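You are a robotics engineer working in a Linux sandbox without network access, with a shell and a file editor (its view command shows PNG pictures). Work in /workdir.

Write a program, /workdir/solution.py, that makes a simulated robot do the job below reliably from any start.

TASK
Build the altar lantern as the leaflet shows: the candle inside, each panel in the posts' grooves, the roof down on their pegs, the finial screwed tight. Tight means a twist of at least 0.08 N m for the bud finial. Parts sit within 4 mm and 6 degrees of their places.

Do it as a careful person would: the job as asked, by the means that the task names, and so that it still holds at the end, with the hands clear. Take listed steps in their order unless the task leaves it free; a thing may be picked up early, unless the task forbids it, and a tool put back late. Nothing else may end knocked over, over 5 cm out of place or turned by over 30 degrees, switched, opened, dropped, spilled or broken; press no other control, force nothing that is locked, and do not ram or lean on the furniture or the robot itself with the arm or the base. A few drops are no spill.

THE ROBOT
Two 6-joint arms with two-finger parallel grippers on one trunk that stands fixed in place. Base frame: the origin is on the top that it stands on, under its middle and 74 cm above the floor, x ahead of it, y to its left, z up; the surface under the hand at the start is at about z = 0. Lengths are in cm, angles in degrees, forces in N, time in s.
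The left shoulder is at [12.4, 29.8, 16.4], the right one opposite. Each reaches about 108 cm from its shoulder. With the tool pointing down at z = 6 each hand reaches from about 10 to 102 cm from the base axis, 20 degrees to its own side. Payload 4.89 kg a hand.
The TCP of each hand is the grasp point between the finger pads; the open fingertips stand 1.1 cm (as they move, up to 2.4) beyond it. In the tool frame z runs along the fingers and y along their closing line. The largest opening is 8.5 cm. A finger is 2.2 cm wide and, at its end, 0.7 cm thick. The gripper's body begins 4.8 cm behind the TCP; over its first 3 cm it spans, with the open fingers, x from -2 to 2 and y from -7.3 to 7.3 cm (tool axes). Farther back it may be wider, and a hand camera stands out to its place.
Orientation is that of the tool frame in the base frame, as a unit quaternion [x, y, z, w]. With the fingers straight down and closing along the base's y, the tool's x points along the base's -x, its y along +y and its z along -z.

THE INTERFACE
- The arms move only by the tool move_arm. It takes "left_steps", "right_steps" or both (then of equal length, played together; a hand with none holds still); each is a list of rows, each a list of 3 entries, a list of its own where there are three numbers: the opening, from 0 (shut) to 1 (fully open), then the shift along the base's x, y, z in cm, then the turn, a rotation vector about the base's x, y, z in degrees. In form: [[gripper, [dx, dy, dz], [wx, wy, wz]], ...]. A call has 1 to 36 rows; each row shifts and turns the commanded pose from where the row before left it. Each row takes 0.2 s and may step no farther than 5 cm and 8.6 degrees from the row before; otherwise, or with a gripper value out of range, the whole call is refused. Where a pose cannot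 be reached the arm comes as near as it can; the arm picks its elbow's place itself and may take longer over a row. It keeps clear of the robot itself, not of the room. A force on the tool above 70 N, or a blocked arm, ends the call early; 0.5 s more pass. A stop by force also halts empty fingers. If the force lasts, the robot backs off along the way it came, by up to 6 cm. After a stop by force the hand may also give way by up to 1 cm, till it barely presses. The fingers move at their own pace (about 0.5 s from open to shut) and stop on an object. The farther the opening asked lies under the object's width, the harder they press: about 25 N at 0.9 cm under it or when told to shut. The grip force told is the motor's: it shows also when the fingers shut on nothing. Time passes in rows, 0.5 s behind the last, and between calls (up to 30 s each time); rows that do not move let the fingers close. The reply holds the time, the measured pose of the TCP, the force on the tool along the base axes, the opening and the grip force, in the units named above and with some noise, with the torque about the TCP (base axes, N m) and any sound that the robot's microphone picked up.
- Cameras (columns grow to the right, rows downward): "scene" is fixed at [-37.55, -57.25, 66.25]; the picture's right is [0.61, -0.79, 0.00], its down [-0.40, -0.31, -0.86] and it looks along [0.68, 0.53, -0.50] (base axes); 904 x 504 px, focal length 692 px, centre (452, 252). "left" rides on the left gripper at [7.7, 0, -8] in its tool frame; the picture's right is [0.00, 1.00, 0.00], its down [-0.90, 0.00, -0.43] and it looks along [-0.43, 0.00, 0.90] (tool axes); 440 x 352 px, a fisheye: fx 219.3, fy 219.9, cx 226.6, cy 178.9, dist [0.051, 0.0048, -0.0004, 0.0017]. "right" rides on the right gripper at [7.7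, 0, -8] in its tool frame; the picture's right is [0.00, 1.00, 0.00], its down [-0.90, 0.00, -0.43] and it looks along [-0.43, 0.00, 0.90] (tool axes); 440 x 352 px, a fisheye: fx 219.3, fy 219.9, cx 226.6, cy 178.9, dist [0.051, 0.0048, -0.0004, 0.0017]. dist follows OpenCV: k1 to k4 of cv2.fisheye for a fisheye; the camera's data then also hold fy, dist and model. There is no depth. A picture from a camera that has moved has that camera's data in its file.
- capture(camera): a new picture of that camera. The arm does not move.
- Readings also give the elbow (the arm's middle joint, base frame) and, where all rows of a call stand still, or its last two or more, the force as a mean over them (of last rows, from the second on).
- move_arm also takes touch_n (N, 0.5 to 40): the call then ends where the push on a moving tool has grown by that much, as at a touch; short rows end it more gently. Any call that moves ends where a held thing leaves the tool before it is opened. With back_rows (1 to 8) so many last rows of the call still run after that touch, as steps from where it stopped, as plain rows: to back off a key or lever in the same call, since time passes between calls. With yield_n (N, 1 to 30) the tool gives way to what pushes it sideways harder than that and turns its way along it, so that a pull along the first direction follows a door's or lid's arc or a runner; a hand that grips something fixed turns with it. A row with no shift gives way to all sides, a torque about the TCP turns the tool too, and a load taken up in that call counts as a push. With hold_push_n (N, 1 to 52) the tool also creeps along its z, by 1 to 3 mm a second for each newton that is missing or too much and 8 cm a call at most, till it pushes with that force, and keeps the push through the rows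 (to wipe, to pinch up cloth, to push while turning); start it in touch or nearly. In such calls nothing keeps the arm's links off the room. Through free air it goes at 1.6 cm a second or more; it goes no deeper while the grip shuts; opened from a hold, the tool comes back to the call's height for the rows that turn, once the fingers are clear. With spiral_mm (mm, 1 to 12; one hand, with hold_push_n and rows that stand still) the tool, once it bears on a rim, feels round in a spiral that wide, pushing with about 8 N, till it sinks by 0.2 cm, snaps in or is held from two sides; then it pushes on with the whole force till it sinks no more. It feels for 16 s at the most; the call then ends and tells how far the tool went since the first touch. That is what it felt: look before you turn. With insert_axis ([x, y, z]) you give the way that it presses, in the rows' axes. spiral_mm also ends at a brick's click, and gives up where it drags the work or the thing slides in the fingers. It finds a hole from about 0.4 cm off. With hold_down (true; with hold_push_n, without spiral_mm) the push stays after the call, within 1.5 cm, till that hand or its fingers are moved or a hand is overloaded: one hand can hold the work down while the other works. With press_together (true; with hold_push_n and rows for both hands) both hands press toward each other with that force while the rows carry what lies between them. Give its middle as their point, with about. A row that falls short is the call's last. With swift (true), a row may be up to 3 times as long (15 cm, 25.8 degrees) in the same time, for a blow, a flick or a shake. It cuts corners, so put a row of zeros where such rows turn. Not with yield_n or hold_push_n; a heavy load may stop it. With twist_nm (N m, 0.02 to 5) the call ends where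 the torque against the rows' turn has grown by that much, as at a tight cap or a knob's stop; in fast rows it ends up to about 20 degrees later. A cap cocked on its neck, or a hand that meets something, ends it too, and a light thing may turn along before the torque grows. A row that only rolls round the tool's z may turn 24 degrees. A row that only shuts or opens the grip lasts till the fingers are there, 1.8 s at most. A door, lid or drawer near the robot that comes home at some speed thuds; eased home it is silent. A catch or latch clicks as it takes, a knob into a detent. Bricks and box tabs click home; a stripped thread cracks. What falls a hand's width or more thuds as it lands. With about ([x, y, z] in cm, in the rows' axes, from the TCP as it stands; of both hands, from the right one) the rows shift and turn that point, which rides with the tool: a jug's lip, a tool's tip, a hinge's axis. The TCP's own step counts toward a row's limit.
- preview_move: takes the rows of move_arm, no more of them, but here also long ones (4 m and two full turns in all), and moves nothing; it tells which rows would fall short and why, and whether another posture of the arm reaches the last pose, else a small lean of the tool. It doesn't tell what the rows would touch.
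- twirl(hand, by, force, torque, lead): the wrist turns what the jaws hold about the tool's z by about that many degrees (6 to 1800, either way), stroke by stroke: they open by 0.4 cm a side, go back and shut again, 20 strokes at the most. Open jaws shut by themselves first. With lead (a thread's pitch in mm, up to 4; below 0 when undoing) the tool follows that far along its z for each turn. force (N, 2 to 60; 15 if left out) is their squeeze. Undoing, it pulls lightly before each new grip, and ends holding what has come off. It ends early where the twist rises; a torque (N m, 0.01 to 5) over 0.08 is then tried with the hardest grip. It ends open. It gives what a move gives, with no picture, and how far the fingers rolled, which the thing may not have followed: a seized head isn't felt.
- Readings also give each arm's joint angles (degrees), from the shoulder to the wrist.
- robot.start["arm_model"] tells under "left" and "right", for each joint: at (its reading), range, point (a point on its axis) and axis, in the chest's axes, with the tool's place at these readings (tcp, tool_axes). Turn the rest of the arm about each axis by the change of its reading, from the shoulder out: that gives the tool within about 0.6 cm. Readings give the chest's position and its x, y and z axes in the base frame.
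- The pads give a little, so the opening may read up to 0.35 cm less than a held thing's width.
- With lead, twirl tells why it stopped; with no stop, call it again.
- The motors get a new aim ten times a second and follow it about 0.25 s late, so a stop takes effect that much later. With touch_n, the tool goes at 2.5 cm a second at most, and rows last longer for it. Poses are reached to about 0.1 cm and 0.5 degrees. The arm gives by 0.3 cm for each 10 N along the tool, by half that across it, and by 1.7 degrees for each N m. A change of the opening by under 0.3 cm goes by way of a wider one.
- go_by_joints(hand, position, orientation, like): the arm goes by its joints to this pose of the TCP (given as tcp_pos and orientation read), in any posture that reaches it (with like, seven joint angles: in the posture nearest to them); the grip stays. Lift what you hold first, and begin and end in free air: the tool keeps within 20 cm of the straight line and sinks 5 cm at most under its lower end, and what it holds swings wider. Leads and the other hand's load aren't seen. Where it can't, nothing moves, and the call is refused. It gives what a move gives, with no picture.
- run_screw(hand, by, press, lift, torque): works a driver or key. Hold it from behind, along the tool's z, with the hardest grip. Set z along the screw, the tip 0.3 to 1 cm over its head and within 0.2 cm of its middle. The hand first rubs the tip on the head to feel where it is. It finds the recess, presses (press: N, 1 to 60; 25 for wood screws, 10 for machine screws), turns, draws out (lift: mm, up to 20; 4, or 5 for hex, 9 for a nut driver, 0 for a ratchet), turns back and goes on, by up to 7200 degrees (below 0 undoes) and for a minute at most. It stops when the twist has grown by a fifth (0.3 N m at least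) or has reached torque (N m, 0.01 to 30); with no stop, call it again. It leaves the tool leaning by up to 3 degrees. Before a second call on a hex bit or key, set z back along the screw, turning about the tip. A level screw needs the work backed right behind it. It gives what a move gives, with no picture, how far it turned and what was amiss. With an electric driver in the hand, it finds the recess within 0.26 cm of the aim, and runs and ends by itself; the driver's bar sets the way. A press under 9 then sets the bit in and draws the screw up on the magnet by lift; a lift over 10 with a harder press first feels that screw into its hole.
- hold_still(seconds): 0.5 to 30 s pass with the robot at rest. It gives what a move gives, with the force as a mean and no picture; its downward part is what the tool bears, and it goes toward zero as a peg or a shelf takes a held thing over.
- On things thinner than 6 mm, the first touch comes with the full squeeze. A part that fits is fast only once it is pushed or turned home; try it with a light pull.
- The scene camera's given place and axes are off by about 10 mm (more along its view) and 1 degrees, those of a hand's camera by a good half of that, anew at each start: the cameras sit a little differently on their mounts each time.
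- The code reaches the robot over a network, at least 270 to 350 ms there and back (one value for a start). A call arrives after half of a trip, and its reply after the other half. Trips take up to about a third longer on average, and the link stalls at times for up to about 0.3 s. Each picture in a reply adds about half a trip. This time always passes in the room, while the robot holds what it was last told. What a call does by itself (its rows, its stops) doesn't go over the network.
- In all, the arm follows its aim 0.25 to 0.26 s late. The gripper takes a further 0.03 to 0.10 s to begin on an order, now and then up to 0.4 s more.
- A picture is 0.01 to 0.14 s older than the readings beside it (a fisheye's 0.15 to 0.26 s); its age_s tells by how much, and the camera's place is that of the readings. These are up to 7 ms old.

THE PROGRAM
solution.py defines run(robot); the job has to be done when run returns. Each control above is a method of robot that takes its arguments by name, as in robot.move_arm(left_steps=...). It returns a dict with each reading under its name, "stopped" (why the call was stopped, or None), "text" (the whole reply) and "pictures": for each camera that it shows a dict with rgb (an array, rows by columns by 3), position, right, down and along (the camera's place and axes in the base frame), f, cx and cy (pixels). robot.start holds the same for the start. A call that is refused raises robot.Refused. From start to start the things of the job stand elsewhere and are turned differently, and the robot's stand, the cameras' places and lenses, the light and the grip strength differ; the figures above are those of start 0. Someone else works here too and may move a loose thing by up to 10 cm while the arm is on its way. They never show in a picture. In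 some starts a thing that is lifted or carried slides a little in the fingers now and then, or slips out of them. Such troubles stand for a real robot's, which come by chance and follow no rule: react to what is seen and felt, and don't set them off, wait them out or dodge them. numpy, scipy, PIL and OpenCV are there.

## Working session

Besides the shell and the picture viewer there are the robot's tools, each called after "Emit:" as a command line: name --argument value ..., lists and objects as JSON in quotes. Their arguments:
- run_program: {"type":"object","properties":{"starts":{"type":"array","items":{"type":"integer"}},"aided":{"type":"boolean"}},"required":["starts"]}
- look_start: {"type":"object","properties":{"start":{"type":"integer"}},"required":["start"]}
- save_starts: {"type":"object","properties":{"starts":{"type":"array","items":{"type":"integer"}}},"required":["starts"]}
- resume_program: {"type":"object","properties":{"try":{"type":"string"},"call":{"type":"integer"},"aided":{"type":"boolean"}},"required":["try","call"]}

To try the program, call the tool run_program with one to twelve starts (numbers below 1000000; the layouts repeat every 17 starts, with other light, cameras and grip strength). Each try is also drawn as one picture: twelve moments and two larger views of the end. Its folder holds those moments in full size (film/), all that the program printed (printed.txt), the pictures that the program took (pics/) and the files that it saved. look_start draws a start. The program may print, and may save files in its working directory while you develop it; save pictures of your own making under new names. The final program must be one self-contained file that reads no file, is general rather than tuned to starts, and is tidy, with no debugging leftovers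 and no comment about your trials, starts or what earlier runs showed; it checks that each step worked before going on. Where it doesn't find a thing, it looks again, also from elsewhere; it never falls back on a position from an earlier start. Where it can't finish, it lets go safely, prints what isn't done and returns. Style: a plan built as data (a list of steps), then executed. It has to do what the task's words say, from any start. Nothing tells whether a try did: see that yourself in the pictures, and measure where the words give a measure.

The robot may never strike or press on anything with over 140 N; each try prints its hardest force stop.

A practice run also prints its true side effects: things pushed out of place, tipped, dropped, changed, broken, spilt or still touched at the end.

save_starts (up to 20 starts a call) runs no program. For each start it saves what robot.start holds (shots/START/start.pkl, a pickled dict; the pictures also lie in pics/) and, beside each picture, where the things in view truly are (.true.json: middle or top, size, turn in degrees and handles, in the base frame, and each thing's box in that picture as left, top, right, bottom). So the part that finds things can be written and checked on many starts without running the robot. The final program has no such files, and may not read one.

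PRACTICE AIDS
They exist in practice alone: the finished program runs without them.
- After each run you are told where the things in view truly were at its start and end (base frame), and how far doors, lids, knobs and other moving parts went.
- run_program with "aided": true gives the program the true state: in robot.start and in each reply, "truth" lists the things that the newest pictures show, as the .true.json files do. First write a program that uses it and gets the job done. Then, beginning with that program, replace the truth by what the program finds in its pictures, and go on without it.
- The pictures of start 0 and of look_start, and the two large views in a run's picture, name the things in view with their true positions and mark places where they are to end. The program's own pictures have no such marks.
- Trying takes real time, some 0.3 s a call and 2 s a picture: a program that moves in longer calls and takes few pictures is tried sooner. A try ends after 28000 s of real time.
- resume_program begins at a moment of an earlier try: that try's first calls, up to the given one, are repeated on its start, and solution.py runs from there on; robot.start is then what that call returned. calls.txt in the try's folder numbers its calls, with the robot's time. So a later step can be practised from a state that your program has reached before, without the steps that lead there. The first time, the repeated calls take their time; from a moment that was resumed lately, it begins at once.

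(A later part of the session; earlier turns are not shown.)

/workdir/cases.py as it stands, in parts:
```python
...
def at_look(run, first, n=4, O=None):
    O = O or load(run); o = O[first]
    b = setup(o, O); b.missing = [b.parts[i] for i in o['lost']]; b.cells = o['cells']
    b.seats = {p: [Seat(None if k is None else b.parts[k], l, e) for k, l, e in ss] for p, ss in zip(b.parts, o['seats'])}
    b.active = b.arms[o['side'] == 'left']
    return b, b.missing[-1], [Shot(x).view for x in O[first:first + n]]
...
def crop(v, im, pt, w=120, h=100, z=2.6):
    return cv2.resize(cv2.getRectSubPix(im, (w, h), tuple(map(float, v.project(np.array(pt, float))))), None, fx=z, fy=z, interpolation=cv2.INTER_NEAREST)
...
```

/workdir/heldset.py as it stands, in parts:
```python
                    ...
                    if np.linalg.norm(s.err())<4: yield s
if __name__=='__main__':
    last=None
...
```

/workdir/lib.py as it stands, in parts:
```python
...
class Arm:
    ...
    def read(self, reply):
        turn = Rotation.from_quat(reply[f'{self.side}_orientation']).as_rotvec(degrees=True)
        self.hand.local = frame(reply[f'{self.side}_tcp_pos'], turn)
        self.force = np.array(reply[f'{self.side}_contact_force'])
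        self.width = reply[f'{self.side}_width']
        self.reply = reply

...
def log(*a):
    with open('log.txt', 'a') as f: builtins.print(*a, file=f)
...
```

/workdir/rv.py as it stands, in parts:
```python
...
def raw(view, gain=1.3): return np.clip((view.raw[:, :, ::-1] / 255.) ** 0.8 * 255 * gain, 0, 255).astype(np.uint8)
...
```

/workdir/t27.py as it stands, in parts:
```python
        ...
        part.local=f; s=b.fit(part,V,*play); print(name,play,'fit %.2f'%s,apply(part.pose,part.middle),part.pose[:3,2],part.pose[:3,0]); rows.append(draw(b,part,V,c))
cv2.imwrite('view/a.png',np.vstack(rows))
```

```bash
cd /workdir; cat > flog.sh <<'E'
#!/bin/bash
# usage: flog.sh run step
awk -v s="STEP $2" 'index($0,s)==1{p=1;print;next} /^STEP/{p=0} p' runs/$1/log.txt | grep -vE "preview|^   look|^travel|^   \[" | cut -c1-${3:-190}
E
chmod +x flog.sh; grep -h -E "LOCATE|TRUE" runs/033_start80*/log.txt | cut -c1-110; for a in "800 panel 5" "802 panel 2" "803 panel 4" ; do set -- $a; echo "=== $1"; ./flog.sh 033_start$1 "$2 $3" | head -44; done
```

```text
LOCATE panel 0.95 [27.9  10.85  6.07] [-0.17  0.03  0.98]
   TRUE [27.9, 10.9, 6.1] tilt 10 off 0.06 found carrier None
LOCATE panel 1.02 [28.5  10.21  5.37] [-0.01  0.    1.  ]
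   TRUE [28.5, 10.2, 5.4] tilt 0 off 0.03 found carrier None
LOCATE panel 1.02 [29.19 13.15  5.36] [-0.01  0.    1.  ]
   TRUE [29.2, 13.2, 5.4] tilt 0 off 0.03 found carrier panel rack
LOCATE panel 0.99 [28.63 11.11  2.49] [0.21 0.98 0.02]
   TRUE [28.6, 11.2, 2.5] tilt 90 off 0.10 found carrier None
LOCATE panel 0.87 [30.73 20.8   7.  ] [0.06 0.35 0.94]
   TRUE [30.7, 21.0, 7.0] tilt 18 off 0.20 found carrier None
LOCATE panel 0.92 [31.01 20.69  7.16] [0.1  0.34 0.94]
   TRUE [31.2, 21.1, 7.1] tilt 15 off 0.68 found carrier None
LOCATE panel 0.9 [31.26 21.1   7.08] [0.05 0.25 0.97]
   TRUE [31.3, 21.1, 7.1] tilt 15 off 0.04 found carrier None
LOCATE panel 0.95 [38.51 19.95  1.41] [-0.26  0.96  0.1 ]
   TRUE [38.5, 19.9, 1.4] tilt 97 off 0.05 found carrier None
LOCATE panel 1.04 [38.97 20.12  1.28] [-0.22  0.97  0.08]
   TRUE [39.0, 20.1, 1.4] tilt 95 off 0.53 found carrier None
LOCATE panel 1.04 [39.24 20.02  1.21] [-0.12  0.99  0.09]
   TRUE [39.2, 20.0, 1.4] tilt 95 off 0.20 found carrier None
LOCATE panel 0.85 [39.63 19.98  1.39] [ 0.07 -1.   -0.01]
   TRUE [39.7, 20.0, 1.4] tilt 90 off 0.07 found carrier None
LOCATE panel 0.88 [37.67 13.48  6.83] [-0.01  0.4   0.92]
   TRUE [37.7, 13.5, 6.9] tilt 24 off 0.08 found carrier None
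LOCATE panel 1.01 [37.68 15.09  5.38] [-0.01  0.03  1.  ]
   TRUE [37.7, 15.1, 5.4] tilt 2 off 0.19 found carrier panel rack
LOCATE panel 1.02 [37.63 17.96  5.36] [-0. -0.  1.]
   TRUE [37.6, 18.0, 5.4] tilt 0 off 0.03 found carrier panel rack
LOCATE panel 0.54 [37.86 23.1   5.9 ] [-0.03 -0.47 -0.88]
   TRUE [37.6, 23.0, 7.0] tilt 17 off 10.93 NOT found carrier None
LOCATE panel 0.84 [37.52 22.74  7.09] [-0.    0.36  0.93]
   TRUE [37.6, 23.0, 7.0] tilt 17 off 0.28 found carrier None
LOCATE panel 0.93 [36.93 23.2   7.08] [-0.02  0.24  0.97]
   TRUE [36.9, 23.2, 7.1] tilt 14 off 0.04 found carrier None
LOCATE panel 0.93 [36.79 24.21  6.1 ] [-0.2   0.05  0.98]
   TRUE [36.8, 24.2, 6.1] tilt 11 off 0.01 found carrier None
LOCATE panel 0.88 [37.18 25.47  6.4 ] [-0.01  0.36 -0.93]
   TRUE [37.2, 25.5, 6.4] tilt 21 off 0.03 found carrier None
LOCATE panel 1.04 [36.97 27.14  5.34] [-0.02 -0.    1.  ]
   TRUE [37.0, 27.1, 5.4] tilt 0 off 0.05 found carrier panel rack
LOCATE panel 0.97 [34.99 15.43  5.97] [-0.16 -0.03  0.99]
   TRUE [35.0, 15.4, 5.9] tilt 9 off 0.07 found carrier None
LOCATE panel 0.95 [35.21 13.93  3.74] [-0.36  0.9  -0.27]
   TRUE [35.2, 14.0, 3.7] tilt 73 off 0.08 found carrier None
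LOCATE panel 0.95 [39.34 19.96  7.16] [0.01 0.03 1.  ]
   TRUE [39.4, 20.1, 7.2] tilt 0 off 0.39 found carrier panel rack
LOCATE panel 1.01 [39.29 23.52  7.21] [-0.01 -0.    1.  ]
   TRUE [39.3, 23.5, 7.2] tilt 0 off 0.03 found carrier None
LOCATE panel 1.01 [39.11 26.02  5.38] [-0.01  0.04  1.  ]
   TRUE [39.1, 26.0, 5.4] tilt 3 off 0.17 found carrier panel rack
LOCATE panel 0.99 [39.25 24.03  2.13] [0.01 1.   0.02]
   TRUE [39.1, 23.9, 2.5] tilt 90 off 0.42 found carrier None
LOCATE panel 1.01 [38.46 14.23  5.45] [-0.  0.  1.]
   TRUE [38.4, 14.2, 5.4] tilt 0 off 0.07 found carrier panel rack
LOCATE panel 0.81 [38.3  18.84  7.13] [ 0.01 -0.36 -0.93]
   TRUE [38.3, 19.2, 7.1] tilt 16 off 0.36 found carrier None
LOCATE panel 0.9 [38.28 18.81  7.15] [-0.02  0.36  0.93]
   TRUE [38.3, 19.3, 7.1] tilt 15 off 0.60 found carrier None
LOCATE panel 0.86 [38.23 18.82  7.19] [-0.01  0.36  0.93]
   TRUE [38.3, 19.3, 7.1] tilt 15 off 0.58 found carrier None
LOCATE panel 0.89 [38.24 18.82  7.21] [-0.01  0.36  0.93]
   TRUE [38.3, 19.3, 7.1] tilt 15 off 0.62 found carrier None
LOCATE panel 0.98 [31.75 12.34  7.2 ] [-0.    0.01  1.  ]
   TRUE [31.7, 12.4, 7.2] tilt 0 off 0.08 found carrier None
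LOCATE panel 0.86 [32.24 16.25  6.5 ] [0.02 0.31 0.95]
   TRUE [32.2, 16.3, 6.4] tilt 18 off 0.12 found carrier None
LOCATE panel 1.06 [32.27 17.69  5.22] [-0.01 -0.    1.  ]
   TRUE [32.3, 17.7, 5.4] tilt 0 off 0.08 found carrier panel rack
=== 800
STEP panel 5 cpu 150
grasps [('l', array([ 0., 15.]), 0, -1.3), ('r', array([0., 0.]), 0, -1.3), ('r', array([-180.,    0.]), 180, -1.1)] 12
approach left [ 0. 15.] 0 room 2.5 2.5
sight panel rack 0.74 428 [0.03 0.09 0.   0.   0.   0.06]
INJECT panel 5 ('carry', (1, -0.73))
   dropped at [ 30.92  21.23  22.46 -11.59  -0.08  15.14] None
TROUBLE it slipped out of the fingers
locate seats [0.33, 0.33, 0.1]
locate peak [37.96 18.06  2.39] 0.9472939648939505
locate peak [39.52 25.    1.03] 0.9472970214329207
locate peak [28.   1.   1.5] 0.9472970214329207
LOCATE panel 0.95 [38.51 19.95  1.41] [-0.26  0.96  0.1 ]
   TRUE [38.5, 19.9, 1.4] tilt 97 off 0.05 found carrier None
grasps [('l', array([-90., -90.]), 0, 5.0)] 1
grasps [] 0
grasps [('l', array([-90., -90.]), 0, 5.0)] 1
approach left [-90. -90.] 0 room 2.5 2.5
sight panel 0.92 134 [-0.04  0.   -0.06  0.08  0.42 -0.04]
sight finial 0.00 0 [0. 0. 0. 0. 0. 0.]
TROUBLE the fingers did not get the panel
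locate seats [0.42, 0.42, 0.1, 1.04, 0.42]
LOCATE panel 1.04 [38.97 20.12  1.28] [-0.22  0.97  0.08]
   TRUE [39.0, 20.1, 1.4] tilt 95 off 0.53 found carrier None
grasps [('l', array([-90., -90.]), 0, 5.0)] 1
grasps [] 0
grasps [('l', array([-90., -90.]), 0, 5.0)] 1
approach left [-90. -90.] 0 room 2.5 2.5
sight panel 0.76 139 [ 0.33 -0.05  0.08  0.24  1.27 -0.13]
sight finial 0.00 0 [0. 0. 0. 0. 0. 0.]
TROUBLE the fingers did not get the panel
locate seats [0.36, 0.36, 0.1, 1.04, 0.36, 1.04, 0.36]
LOCATE panel 1.04 [39.24 20.02  1.21] [-0.12  0.99  0.09]
   TRUE [39.2, 20.0, 1.4] tilt 95 off 0.20 found carrier None
grasps [('l', array([-90., -90.]), 0, 5.0)] 1
grasps [] 0
grasps [('l', array([-90., -90.]), 0, 5.0)] 1
approach left [-90. -90.] 0 room 2.4 2.5
sight panel 0.68 142 [-0.09  0.01 -0.13  0.09  0.46 -0.04]
sight finial 0.00 0 [0. 0. 0. 0. 0. 0.]
TROUBLE the fingers did not get the panel
locate seats [0.32, 0.32, 0.1, 0.79, 0.32, 0.79, 0.32, 0.8, 0.32]
locate peak [38.7  21.    2.73] 0.8441414054661016
locate peak [33.98 13.1   1.17] 0.8441414054661016
locate peak [35.41 25.36 10.  ] 0.8510789073422896
=== 802
STEP panel 2 cpu 84
grasps [('r', array([0., 0.]), 180, -2.8), ('r', array([0., 0.]), 0, -2.5), ('r', array([-180.,    0.]), 180, -2.5)] 12
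approach right [0. 0.] 180 room 2.5 2.5
sight panel rack 0.69 611 [ 0.01 -0.    0.    0.    0.    0.16]
INJECT panel 2 ('carry', (2, 0.34))
   dropped at [33.5  18.52 25.33 20.98  0.25  0.51] None
TROUBLE it slipped out of the fingers
locate seats [0.32, 0.32, 0.35]
locate peak [36.07 12.06  2.78] 0.9410839571315641
locate peak [37.48  3.58  4.5 ] 0.9410839571315641
locate peak [34.85 13.29 10.  ] 0.9469336432040104
LOCATE panel 0.95 [35.21 13.93  3.74] [-0.36  0.9  -0.27]
   TRUE [35.2, 14.0, 3.7] tilt 73 off 0.08 found carrier None
grasps [] 0
grasps [] 0
grasps [] 0
grasps [] 0
grasps [] 0
grasps [] 0
grasps [('r', array([-90.,  30.]), 0, 4.4)] 1
grasps [] 0
grasps [('r', array([-90.,  30.]), 0, 4.4)] 1
grasps [] 0
grasps [] 0
grasps [] 0
grasps [] 0
grasps [] 0
grasps [] 0
grasps [('r', array([-90.,  30.]), 0, 4.4)] 1
grasps [] 0
grasps [('r', array([-90.,  30.]), 0, 4.4)] 1
grasps [('l', array([-90.,  30.]), 0, 5.6)] 1
grasps [('r', array([-90.,  30.]), 0, 4.4)] 1
grasps [('r', array([-90.,  30.]), 0, 4.3), ('l', array([-90.,  30.]), 0, 5.6)] 2
grasps [('r', array([-90.,  30.]), 0, 4.5)] 1
grasps [] 0
grasps [] 0
grasps [('r', array([-90.,  30.]), 0, 4.3), ('l', array([-90.,  30.]), 0, 5.8)] 2
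grasps [('r', array([-90.,  30.]), 0, 4.8), ('l', array([-90.,  30.]), 0, 5.6)] 2
grasps [('r', array([-90.,  30.]), 0, 4.4)] 1
grasps [('l', array([-90.,  30.]), 0, 5.6)] 1
grasps [('r', array([-90.,  30.]), 0, 4.5)] 1
grasps [('r', array([-90.,  30.]), 0, 4.3), ('l', array([-90.,  30.]), 0, 5.6)] 2
grasps [] 0
=== 803
STEP panel 4 cpu 89
grasps [('l', array([0., 0.]), 0, -2.9), ('l', array([0., 0.]), 180, -2.4), ('l', array([ 0., 15.]), 0, -1.4)] 12
approach left [0. 0.] 0 room 2.5 2.5
sight panel rack 0.85 447 [-0.04  0.01  0.    0.    0.   -0.07]
INJECT panel 4 ('carry', (2, 0.76))
   dropped at [39.05 29.73 25.64 -0.46 -0.11  0.12] None
TROUBLE it slipped out of the fingers
locate seats [0.34, 0.34, 0.36]
locate peak [39.21 22.87  4.18] 0.9891064396772787
locate peak [37.61 57.   10.  ] 0.9891064396772787
locate peak [ 0.   14.81  4.5 ] 0.9891064396772787
LOCATE panel 0.99 [39.25 24.03  2.13] [0.01 1.   0.02]
   TRUE [39.1, 23.9, 2.5] tilt 90 off 0.42 found carrier None
grasps [] 0
grasps [] 0
grasps [('l', array([-90.,  45.]), 180, -1.5), ('l', array([-90.,  60.]), 180, -1.4), ('l', array([ 90., -60.]), 180, -1.2)] 10
grasps [('l', array([ 90., -60.]), 180, -1.7), ('l', array([-90.,  45.]), 180, -1.5), ('l', array([-90.,  60.]), 180, -1.4)] 13
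grasps [('l', array([-90.,  45.]), 180, -1.5), ('l', array([-90.,  60.]), 180, -1.5), ('l', array([ 90., -60.]), 180, -1.3)] 14
grasps [('l', array([-90.,  60.]), 180, 0.3), ('l', array([-90.,  60.]), 180, 0.6)] 2
grasps [('l', array([-90.,  60.]), 180, -1.5), ('l', array([ 90., -60.]), 180, -0.1), ('l', array([-90.,  60.]), 180, 0.1)] 10
grasps [('r', array([-90.,  45.]), 180, 0.8), ('r', array([-90.,  30.]), 180, 0.8), ('r', array([-90.,  30.]), 180, 1.1)] 4
grasps [('l', array([-90.,  60.]), 180, -1.5), ('l', array([-90.,  60.]), 180, 0.1), ('l', array([ 90., -60.]), 180, 0.1)] 6
grasps [('l', array([-90.,  45.]), 180, -1.3), ('l', array([ 90., -60.]), 180, -1.3), ('l', array([-90.,  60.]), 180, -1.3)] 10
grasps [('l', array([ 90., -60.]), 180, -1.7), ('l', array([-90.,  45.]), 180, -1.5), ('l', array([-90.,  60.]), 180, -1.4)] 13
grasps [('l', array([-90.,  45.]), 180, -1.5), ('l', array([-90.,  60.]), 180, -1.4), ('l', array([ 90., -60.]), 180, -1.2)] 10
grasps [('l', array([-90.,  60.]), 180, 0.3), ('l', array([-90.,  60.]), 180, 0.6)] 2
grasps [('l', array([-90.,  45.]), 180, -1.5), ('l', array([-90.,  60.]), 180, -1.5), ('l', array([ 90., -60.]), 180, -1.3)] 14
grasps [('r', array([-90.,  45.]), 180, 0.8), ('r', array([-90.,  30.]), 180, 0.8), ('r', array([-90.,  30.]), 180, 1.1)] 4
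grasps [('l', array([-90.,  60.]), 180, -1.5), ('l', array([ 90., -60.]), 180, -0.1), ('l', array([-90.,  60.]), 180, 0.1)] 10
grasps [('l', array([-90.,  45.]), 180, -1.3), ('l', array([ 90., -60.]), 180, -1.3), ('l', array([-90.,  60.]), 180, -1.3)] 10
grasps [('l', array([-90.,  60.]), 180, -1.5), ('l', array([-90.,  60.]), 180, 0.1), ('l', array([ 90., -60.]), 180, 0.1)] 6
grasps [('l', array([-90.,  45.]), 180, -1.3), ('l', array([-90.,  45.]), 180, -1.0), ('l', array([-90.,  30.]), 180, -0.1)] 6
grasps [] 0
grasps [('l', array([-90.,  60.]), 180, -1.3), ('l', array([-90.,  45.]), 180, -1.3), ('l', array([-90.,  45.]), 180, -1.1)] 10
grasps [] 0
grasps [('l', array([-90.,  60.]), 180, -0.1), ('l', array([-90.,  45.]), 180, 0.2), ('l', array([-90.,  60.]), 180, 3.6)] 7
grasps [] 0
grasps [] 0
grasps [('r', array([-90.,  45.]), 180, 1.5), ('r', array([ 90., -45.]), 180, 5.3)] 2
grasps [] 0
grasps [('l', array([-90.,  45.]), 180, -1.3), ('l', array([-90.,  45.]), 180, -1.0), ('l', array([-90.,  30.]), 180, -0.1)] 6
grasps [] 0
grasps [('l', array([-90.,  60.]), 180, -1.3), ('l', array([-90.,  45.]), 180, -1.3), ('l', array([-90.,  45.]), 180, -1.1)] 10
grasps [] 0
```

```bash
cd /workdir; grep -n -A60 "STEP panel 3" runs/033_start805/log.txt | grep -vE "preview" | cut -c1-200 | sed -n 1,60p; echo; awk '/^STEP panel 2/{p=1} p' runs/033_start804/log.txt | grep -vE "preview|look #" | cut -c1-220 | sed -n 18,62p
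```

```text
663:STEP panel 3 cpu 93
664-grasps [('r', array([0., 0.]), 180, -2.8), ('r', array([-180.,    0.]), 0, -2.6), ('l', array([0., 0.]), 0, -1.3)] 12
665-approach right [0. 0.] 180 room 2.5 2.5
667-   [866] r 11r  pose=[32.31 17.78 14.72 -5.62 -0.11  0.12] miss=[-0.29 -0.13 -0.84] F=[-0.1  0.9  0.6] w=1.66 g=0.1  
668-   look #84
669-sight panel rack 0.86 523 [-0.01 -0.02  0.    0.    0.    0.05]
670-   [868] r 2r {'touch_n': 6} pose=[32.31 17.78 14.55 -5.62 -0.11  0.12] miss=[-0.38 -0.04  0.5 ] F=[ 0.3  0.  -0.2] w=1.66 g=0.1  
671-   [869] r 2r {'touch_n': 6} pose=[32.42 17.77 14.19 -5.62 -0.11  0.12] miss=[ 0.54 -0.09  0.05] F=[0.4 0.4 0. ] w=1.66 g=0.1  
672-   [870] r 2r {'touch_n': 6} pose=[32.32 17.77 13.89 -5.5  -0.11  0.12] miss=[ 0.23 -0.11 -0.02] F=[-0.5 -0.3  0.2] w=1.66 g=0.0  
673-   [872] r 2r {'touch_n': 6} pose=[32.31 17.77 13.6  -5.62 -0.11  0.12] miss=[ 0.03 -0.14 -0.06] F=[0.2 0.1 0.3] w=1.66 g=0.2  
674-   [874] r 7r {'touch_n': 6} pose=[32.33 17.82 10.5  -5.62 -0.11  0.12] miss=[0.23 0.36 0.94] F=[ 0.6 -0.5  0.1] w=1.66 g=0.0  
675-   [875] r 2r {'touch_n': 6} pose=[32.31 17.73 10.26 -5.62 -0.11  0.12] miss=[ 0.01 -0.16  0.79] F=[ 0.5 -0.1 -0.1] w=1.66 g=0.1  
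676-   [876] r 2r {'touch_n': 6} pose=[32.32 17.71 10.05 -5.62 -0.11  0.12] miss=[-0.07 -0.71  0.89] F=[ 0.   0.5 -0.1] w=1.66 g=0.1  
677-   [877] r 2r {'touch_n': 6} pose=[32.34 17.78  9.81 -5.62 -0.11  0.12] miss=[ 0.03 -0.52  0.74] F=[-0.4  1.1  0.1] w=1.66 g=0.0  
678-   [878] r 2r {'touch_n': 6} pose=[32.34 17.8   9.6  -5.62 -0.11  0.12] miss=[ 0.08 -0.26  0.74] F=[-0.3  0.1 -0.3] w=1.66 g=0.1  
679-   [880] r 2r  pose=[32.34 17.8   9.61 -5.62 -0.11  0.12] miss=[ 0.08 -0.26  0.84] F=[-0.2 -0.5 -0.1] w=0.49 g=22.8  
680-   [882] r 7r  pose=[32.34 17.86 12.57 -5.62 -0.11  0.12] miss=[0.08 0.34 0.44] F=[ 0.4 -0.2  0.2] w=0.49 g=22.3  
681-   look #85
682-INJECT panel 3 ('carry', (0, -0.04))
683-   dropped at [32.36 17.74 18.95 -5.62  0.01  0.11] None
684-   [886] r 2r  pose=[32.37 17.75 18.92 -5.62 -0.11  0.12] miss=[ 0.1  0.1 -0.3] F=[1.  0.6 0.4] w=0.02 g=20.2  
685-   [887] r 2r  pose=[32.36 17.75 18.92 -5.62 -0.11  0.12] miss=[ 0.   0.1 -0.3] F=[0.2 0.5 0.5] w=1.7 g=0.0  
686-   [889] r 7r  pose=[32.35 17.79 24.16 -5.62 -0.11  0.12] miss=[-0.1   0.5  -0.01] F=[ 0.6  0.6 -0.4] w=1.7 g=0.1  
687-TROUBLE it slipped out of the fingers
688-travel right [32.35 17.79 36.16 -5.62 -0.11  0.12] room 2.5
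689-   [891] r 6r  pose=[32.38 17.84 36.23 -5.62 -0.11  0.12] miss=[0.3 0.5 0.7] F=[-0.7 -0.6  0.2] w=1.7 g=0.0  
690-   [893] r 2r  pose=[32.38 17.84 36.22 -5.62 -0.11  0.12] miss=[0.21 0.35 0.39] F=[ 0.  -0.7 -0.1] w=8.51 g=0.1  
692-   [901] r 33r  pose=[  39.16   24.37   28.18 -134.97    0.21    0.09] miss=[ 0.74 -0.95  0.77] F=[0.2 0.1 0. ] w=8.51 g=0.0  
693-   look #86
694-locate seats [1.06, 1.06, 0.23]
695-LOCATE panel 1.06 [32.27 17.69  5.22] [-0.01 -0.    1.  ]
696-   TRUE [32.3, 17.7, 5.4] tilt 0 off 0.08 found carrier panel rack
697-grasps [('r', array([0., 0.]), 180, -2.8), ('r', array([-180.,    0.]), 0, -2.6), ('l', array([0., 0.]), 0, -1.3)] 12
698-approach right [0. 0.] 180 room -100.0 2.5
699-approach right [-180.    0.] 0 room -100.0 2.5
700-approach right [ 0. 15.] 180 room -100.0 2.5
701-approach right [-180.   15.] 0 room -100.0 2.5
702-travel right [ 11.5  -12.36  52.    53.09   0.     0.  ] room -100.0
703-TROUBLE the right arm has no clear way
704-grasps [('r', array([0., 0.]), 180, -2.8), ('r', array([-180.,    0.]), 0, -2.6), ('l', array([0., 0.]), 0, -1.3)] 12
705-approach right [0. 0.] 180 room -100.0 2.5
706-approach right [-180.    0.] 0 room -100.0 2.5
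707-approach right [ 0. 15.] 180 room -100.0 2.5
708-approach right [-180.   15.] 0 room -100.0 2.5
709-travel right [ 11.5  -12.36  52.    53.09   0.     0.  ] room -100.0
710-TROUBLE the right arm has no clear way
711-grasps [('r', array([0., 0.]), 180, -2.8), ('r', array([-180.,    0.]), 0, -2.6), ('l', array([0., 0.]), 0, -1.3)] 12
712-approach right [0. 0.] 180 room -100.0 2.5
713-approach right [-180.    0.] 0 room -100.0 2.5
714-approach right [ 0. 15.] 180 room -100.0 2.5
715-approach right [-180.   15.] 0 room -100.0 2.5
716-travel right [ 11.5  -12.36  52.    53.09   0.     0.  ] room -100.0
717-TROUBLE the right arm has no clear way
718-grasps [('r', array([0., 0.]), 180, -2.8), ('r', array([-180.,    0.]), 0, -2.6), ('l', array([0., 0.]), 0, -1.3)] 12
719-approach right [0. 0.] 180 room -100.0 2.5
720-approach right [-180.    0.] 0 room -100.0 2.5
721-approach right [ 0. 15.] 180 room -100.0 2.5
722-approach right [-180.   15.] 0 room -100.0 2.5
723-travel right [ 11.5  -12.36  52.    53.09   0.     0.  ] room -100.0

   [746] r 2r {'touch_n': 6} pose=[38.6  17.24  9.61  0.46 -0.11 -0.12] miss=[0.47 0.67 1.78] F=[-0.1  1.4 -0.4] w=1.64 g=0.1  
   [747] r 2r {'touch_n': 6} pose=[38.45 17.14  9.6   0.46 -0.11 -0.12] miss=[-0.3   0.22  1.76] F=[-0.4  0.8 -0.5] w=1.64 g=0.1  
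   [748] r 2r {'touch_n': 6} pose=[38.57 17.12  9.72  0.46 -0.11 -0.12] miss=[ 0.44 -0.23  2.96] F=[ 0.8 -0.2  0.2] w=1.64 g=0.1  
   [750] r 2r  pose=[38.57 17.12  9.72  0.46 -0.11 -0.12] miss=[ 0.44 -0.23  2.96] F=[ 0.2  0.2 -0.2] w=0.48 g=24.9  
   [752] r 7r  pose=[38.44 17.24 12.64  0.46 -0.11 -0.12] miss=[-0.86  0.97  2.16] F=[0.  0.  0.6] w=0.48 g=25.3  
INJECT panel 2 ('carry', (3, 0.85))
   dropped at [38.39 17.92 28.88  0.46 -0.    0.  ] None
   [756] r 2r  pose=[38.39 17.92 28.87  0.46 -0.    0.  ] miss=[ 0.   0.  -0.1] F=[ 0.8  0.  -0.5] w=0.02 g=22.8  
   [758] r 2r  pose=[38.39 17.92 28.87  0.46 -0.    0.  ] miss=[ 0.   0.  -0.1] F=[ 0.2 -0.6 -0.7] w=1.69 g=0.0  
   [760] r 7r  pose=[38.53 18.07 33.96  0.46 -0.    0.  ] miss=[ 1.4   1.5  -1.24] F=[-0.1 -0.2  0.4] w=1.69 g=0.0  
TROUBLE it slipped out of the fingers
travel right [38.53 18.07 45.    0.46 -0.    0.  ] room 2.5
   [762] r 5r  pose=[38.48 18.07 44.85  0.34  0.11  0.  ] miss=[-0.5  0.  -1.5] F=[-0.1 -0.3  0.7] w=1.69 g=0.1  
   [764] r 2r  pose=[38.48 18.04 44.9   0.34  0.11  0.  ] miss=[-0.35 -0.3  -0.55] F=[0.  0.2 0.3] w=8.49 g=0.1  
   [768] r 17r  pose=[  40.97   27.43   28.13 -104.95   -0.04   -0.32] miss=[1.59 3.14 0.27] F=[-0.7  0.2  1. ] w=8.49 g=0.1  
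   [772] r 11r  pose=[ 31.69  24.57  28.17 -45.03   0.04   0.11] miss=[ 0.75 -0.82  0.67] F=[-0.7 -0.2  0.2] w=8.49 g=0.1  
   [777] r 15r  pose=[31.68 11.07 28.04 45.13 -0.15  0.06] miss=[ 0.65 -1.18 -0.63] F=[0.5 0.1 0.3] w=8.49 g=0.0  
   [782] r 14r  pose=[ 45.17  10.98  28.08 135.08  -0.11   0.04] miss=[ 0.91 -2.08 -0.23] F=[0.1 0.2 0.6] w=8.49 g=0.0  
locate seats [0.32, 0.32, 0.49]
locate peak [37.88 18.09  3.82] 0.8086015210514538
locate peak [ 22.   -17.44   1.5 ] 0.8086015210514538
locate peak [26.  -9.   1.5] 0.8086015210514538
LOCATE panel 0.81 [38.3  18.84  7.13] [ 0.01 -0.36 -0.93]
   TRUE [38.3, 19.2, 7.1] tilt 16 off 0.36 found carrier None
grasps [] 0
grasps [('r', array([-90.,  45.]), 180, -0.5), ('r', array([-90.,  45.]), 180, -0.4), ('r', array([-90.,  30.]), 180, -0.3)] 67
grasps [('r', array([-90.,  45.]), 180, -0.5), ('r', array([-90.,  45.]), 180, -0.4), ('r', array([-90.,  30.]), 180, -0.3)] 67
approach right [-90.  45.] 180 room 2.5 2.5
   [795] r 9r  pose=[38.22 17.53 15.5  90.09 -0.76 23.92] miss=[-0.59  1.48  0.61] F=[ 0.6 -0.5  0.8] w=7.19 g=0.0  
sight panel 0.71 118 [-0.06  0.12 -0.05 -0.01  0.17  0.44]
   [797] r 3r {'touch_n': 6} pose=[38.43 17.3  15.16 90.09 -0.76 23.92] miss=[0.72 1.51 0.18] F=[-0.3 -0.1  0.2] w=7.19 g=0.0  
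   [798] r 2r {'touch_n': 6} pose=[38.38 17.26 14.78 90.6  -0.71 23.92] miss=[ 0.94  1.5  -0.55] F=[ 0.  -0.6  0.3] w=7.19 g=0.1  
   [800] r 2r {'touch_n': 6} pose=[38.28 17.26 14.55 90.6  -0.71 23.92] miss=[ 0.26  1.56 -0.14] F=[ 0.1 -0.1  0.5] w=7.19 g=0.2  
   [801] r 2r {'touch_n': 6} pose=[38.38 17.28 14.19 90.6  -0.71 23.92] miss=[ 0.77  1.82 -0.63] F=[-0.8  0.1  1.1] w=7.19 g=0.1  
   [804] r 10r {'touch_n': 6} pose=[38.36 17.23  9.56 90.6  -0.71 23.92] miss=[ 0.57  1.32 -0.61] F=[ 0.  -0.1 -0.2] w=7.19 g=0.2  
   [805] r 2r {'touch_n': 6} pose=[38.42 17.31  9.43 90.6  -0.71 23.92] miss=[1.33 1.94 0.09] F=[0.4 0.  0.8] w=7.19 g=0.0  
   [806] r 2r {'touch_n': 6} pose=[38.35 17.14  9.16 90.6  -0.71 23.92] miss=[ 1.27  0.71 -0.37] F=[-1.2  0.3  0.1] w=7.19 g=0.1  
   [807] r 2r {'touch_n': 6} pose=[38.27 17.26  8.96 90.6  -0.71 23.92] miss=[ 0.55  1.01 -0.36] F=[-0.2  0.1 -0.2] w=7.19 g=0.0  
   [809] r 2r {'touch_n': 6} pose=[38.26 17.25  8.7  90.6  -0.71 23.92] miss=[-0.12  0.97 -0.94] F=[ 0.   1.2 -1.3] w=7.19 g=0.0  
   [810] r 2r {'touch_n': 6} pose=[38.3  17.33  8.78 90.6  -0.71 23.92] miss=[-0.36  1.76 -0.61] F=[0.4 0.5 0.2] w=7.19 g=0.2  
   [811] r 2r {'touch_n': 6} pose=[38.42 17.21  8.81 90.6  -0.71 23.92] miss=[ 0.52  1.18 -0.13] F=[ 0.3 -0.4  0.1] w=7.19 g=0.0  
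   [812] r 2r {'touch_n': 6} pose=[38.32 17.22  8.82 90.6  -0.71 23.92] miss=[0.16 0.94 0.38] F=[-0.2  0.3  0.7] w=7.19 g=0.0  
   [814] r 2r  pose=[38.32 17.22  8.81 90.6  -0.71 23.92] miss=[0.16 0.94 0.28] F=[-0.4 -0.8  0.8] w=4.8 g=0.0  
   [815] r 2r  pose=[38.32 17.22  8.81 90.6  -0.71 23.92] miss=[0.16 0.94 0.28] F=[-0.6  0.  -0.3] w=7.23 g=0.1  
   [818] r 8r  pose=[38.25 17.34 15.53 90.6  -0.71 23.92] miss=[-0.54  2.14  0.68] F=[ 0.1 -1.6 -0.3] w=7.23 g=0.0  
```

```bash
cd /workdir; export OMP_NUM_THREADS=1; awk '/^STEP panel 4/{p=1} p' runs/033_start800/log.txt | grep -vE "preview" | grep -B3 -E "did not get|LOCATE" | grep -E "look|w=[3-6]|LOCATE|TROUBLE" | cut -c1-170; cat > t28.py <<'E'
from cases import *
def losses(run):
    L=open(f'runs/{run}/log.txt').read().split('\n'); out=[]; looks=[]; step=None
    for i,l in enumerate(L):
        if l.startswith('STEP'): step=l[5:].split(' cpu')[0]
        if l.startswith('TROUBLE') or l.startswith('STEP'): looks=[]
        if l.startswith('   look #'): looks.append(int(l[9:]))
        if l.startswith('   TRUE') and looks: out.append((step,list(looks),eval(l[8:l.index(']')+1]),l))
    return out
if __name__=='__main__':
    rows=[]
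    for a in sys.argv[1:]:
        run,k=a.split(':'); step,looks,c,l=losses(run)[int(k)]; print(a,step,looks,l)
        b,part,V=at_look(run,looks[0],len(looks))
        rows.append(np.hstack([crop(v,np.ascontiguousarray(v.raw[:,:,::-1]),c,w=120,h=100,z=3) for v in (V*4)[:4]]))
    cv2.imwrite('view/a.png',np.vstack(rows))
E
python3 t28.py 033_start800:7 033_start802:1 033_start804:1
```

```text
LOCATE panel 0.87 [30.73 20.8   7.  ] [0.06 0.35 0.94]
   [1195] l 2r  pose=[30.34 19.15  8.56 77.87 -0.78 24.48] miss=[ 0.45 -0.04  1.22] F=[0.6 0.1 0.2] w=4.81 g=0.0  
TROUBLE the fingers did not get the panel
   look #112
LOCATE panel 0.92 [31.01 20.69  7.16] [0.1  0.34 0.94]
   [1249] l 2r  pose=[30.36 19.18  8.7  78.18 -0.94 24.38] miss=[ 0.78 -0.04 -0.05] F=[0.4 0.2 0.4] w=4.83 g=0.0  
TROUBLE the fingers did not get the panel
LOCATE panel 0.9 [31.26 21.1   7.08] [0.05 0.25 0.97]
LOCATE panel 0.95 [38.51 19.95  1.41] [-0.26  0.96  0.1 ]
   [1487] l 2r  pose=[ 38.22  22.7    3.74 -74.29 -10.83  -5.36] miss=[ 1.84 -1.27  2.86] F=[ 1.2 -0.5  8.7] w=4.86 g=1.8  
TROUBLE the fingers did not get the panel
   look #135
LOCATE panel 1.04 [38.97 20.12  1.28] [-0.22  0.97  0.08]
   [1548] l 2r  pose=[ 38.62  22.86   3.76 -75.33 -10.93  -5.52] miss=[ 0.16 -0.89  3.04] F=[ 0.  -0.3  9. ] w=4.9 g=2.5  
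TROUBLE the fingers did not get the panel
   look #140
LOCATE panel 1.04 [39.24 20.02  1.21] [-0.12  0.99  0.09]
   [1605] l 2r  pose=[ 39.21  22.7    3.7  -82.85 -12.14  -5.09] miss=[-0.83 -1.02  4.43] F=[-2.  -0.5 16.6] w=4.93 g=6.2  
TROUBLE the fingers did not get the panel
LOCATE panel 0.85 [39.63 19.98  1.39] [ 0.07 -1.   -0.01]
033_start800:7 panel 5 [127, 128, 129, 130]    TRUE [38.5, 19.9, 1.4] tilt 97 off 0.05 found carrier None
033_start802:1 panel 2 [73, 74, 75, 76]    TRUE [35.2, 14.0, 3.7] tilt 73 off 0.08 found carrier None
033_start804:1 panel 2 [70, 71, 72, 73]    TRUE [38.3, 19.2, 7.1] tilt 16 off 0.36 found carrier None
```

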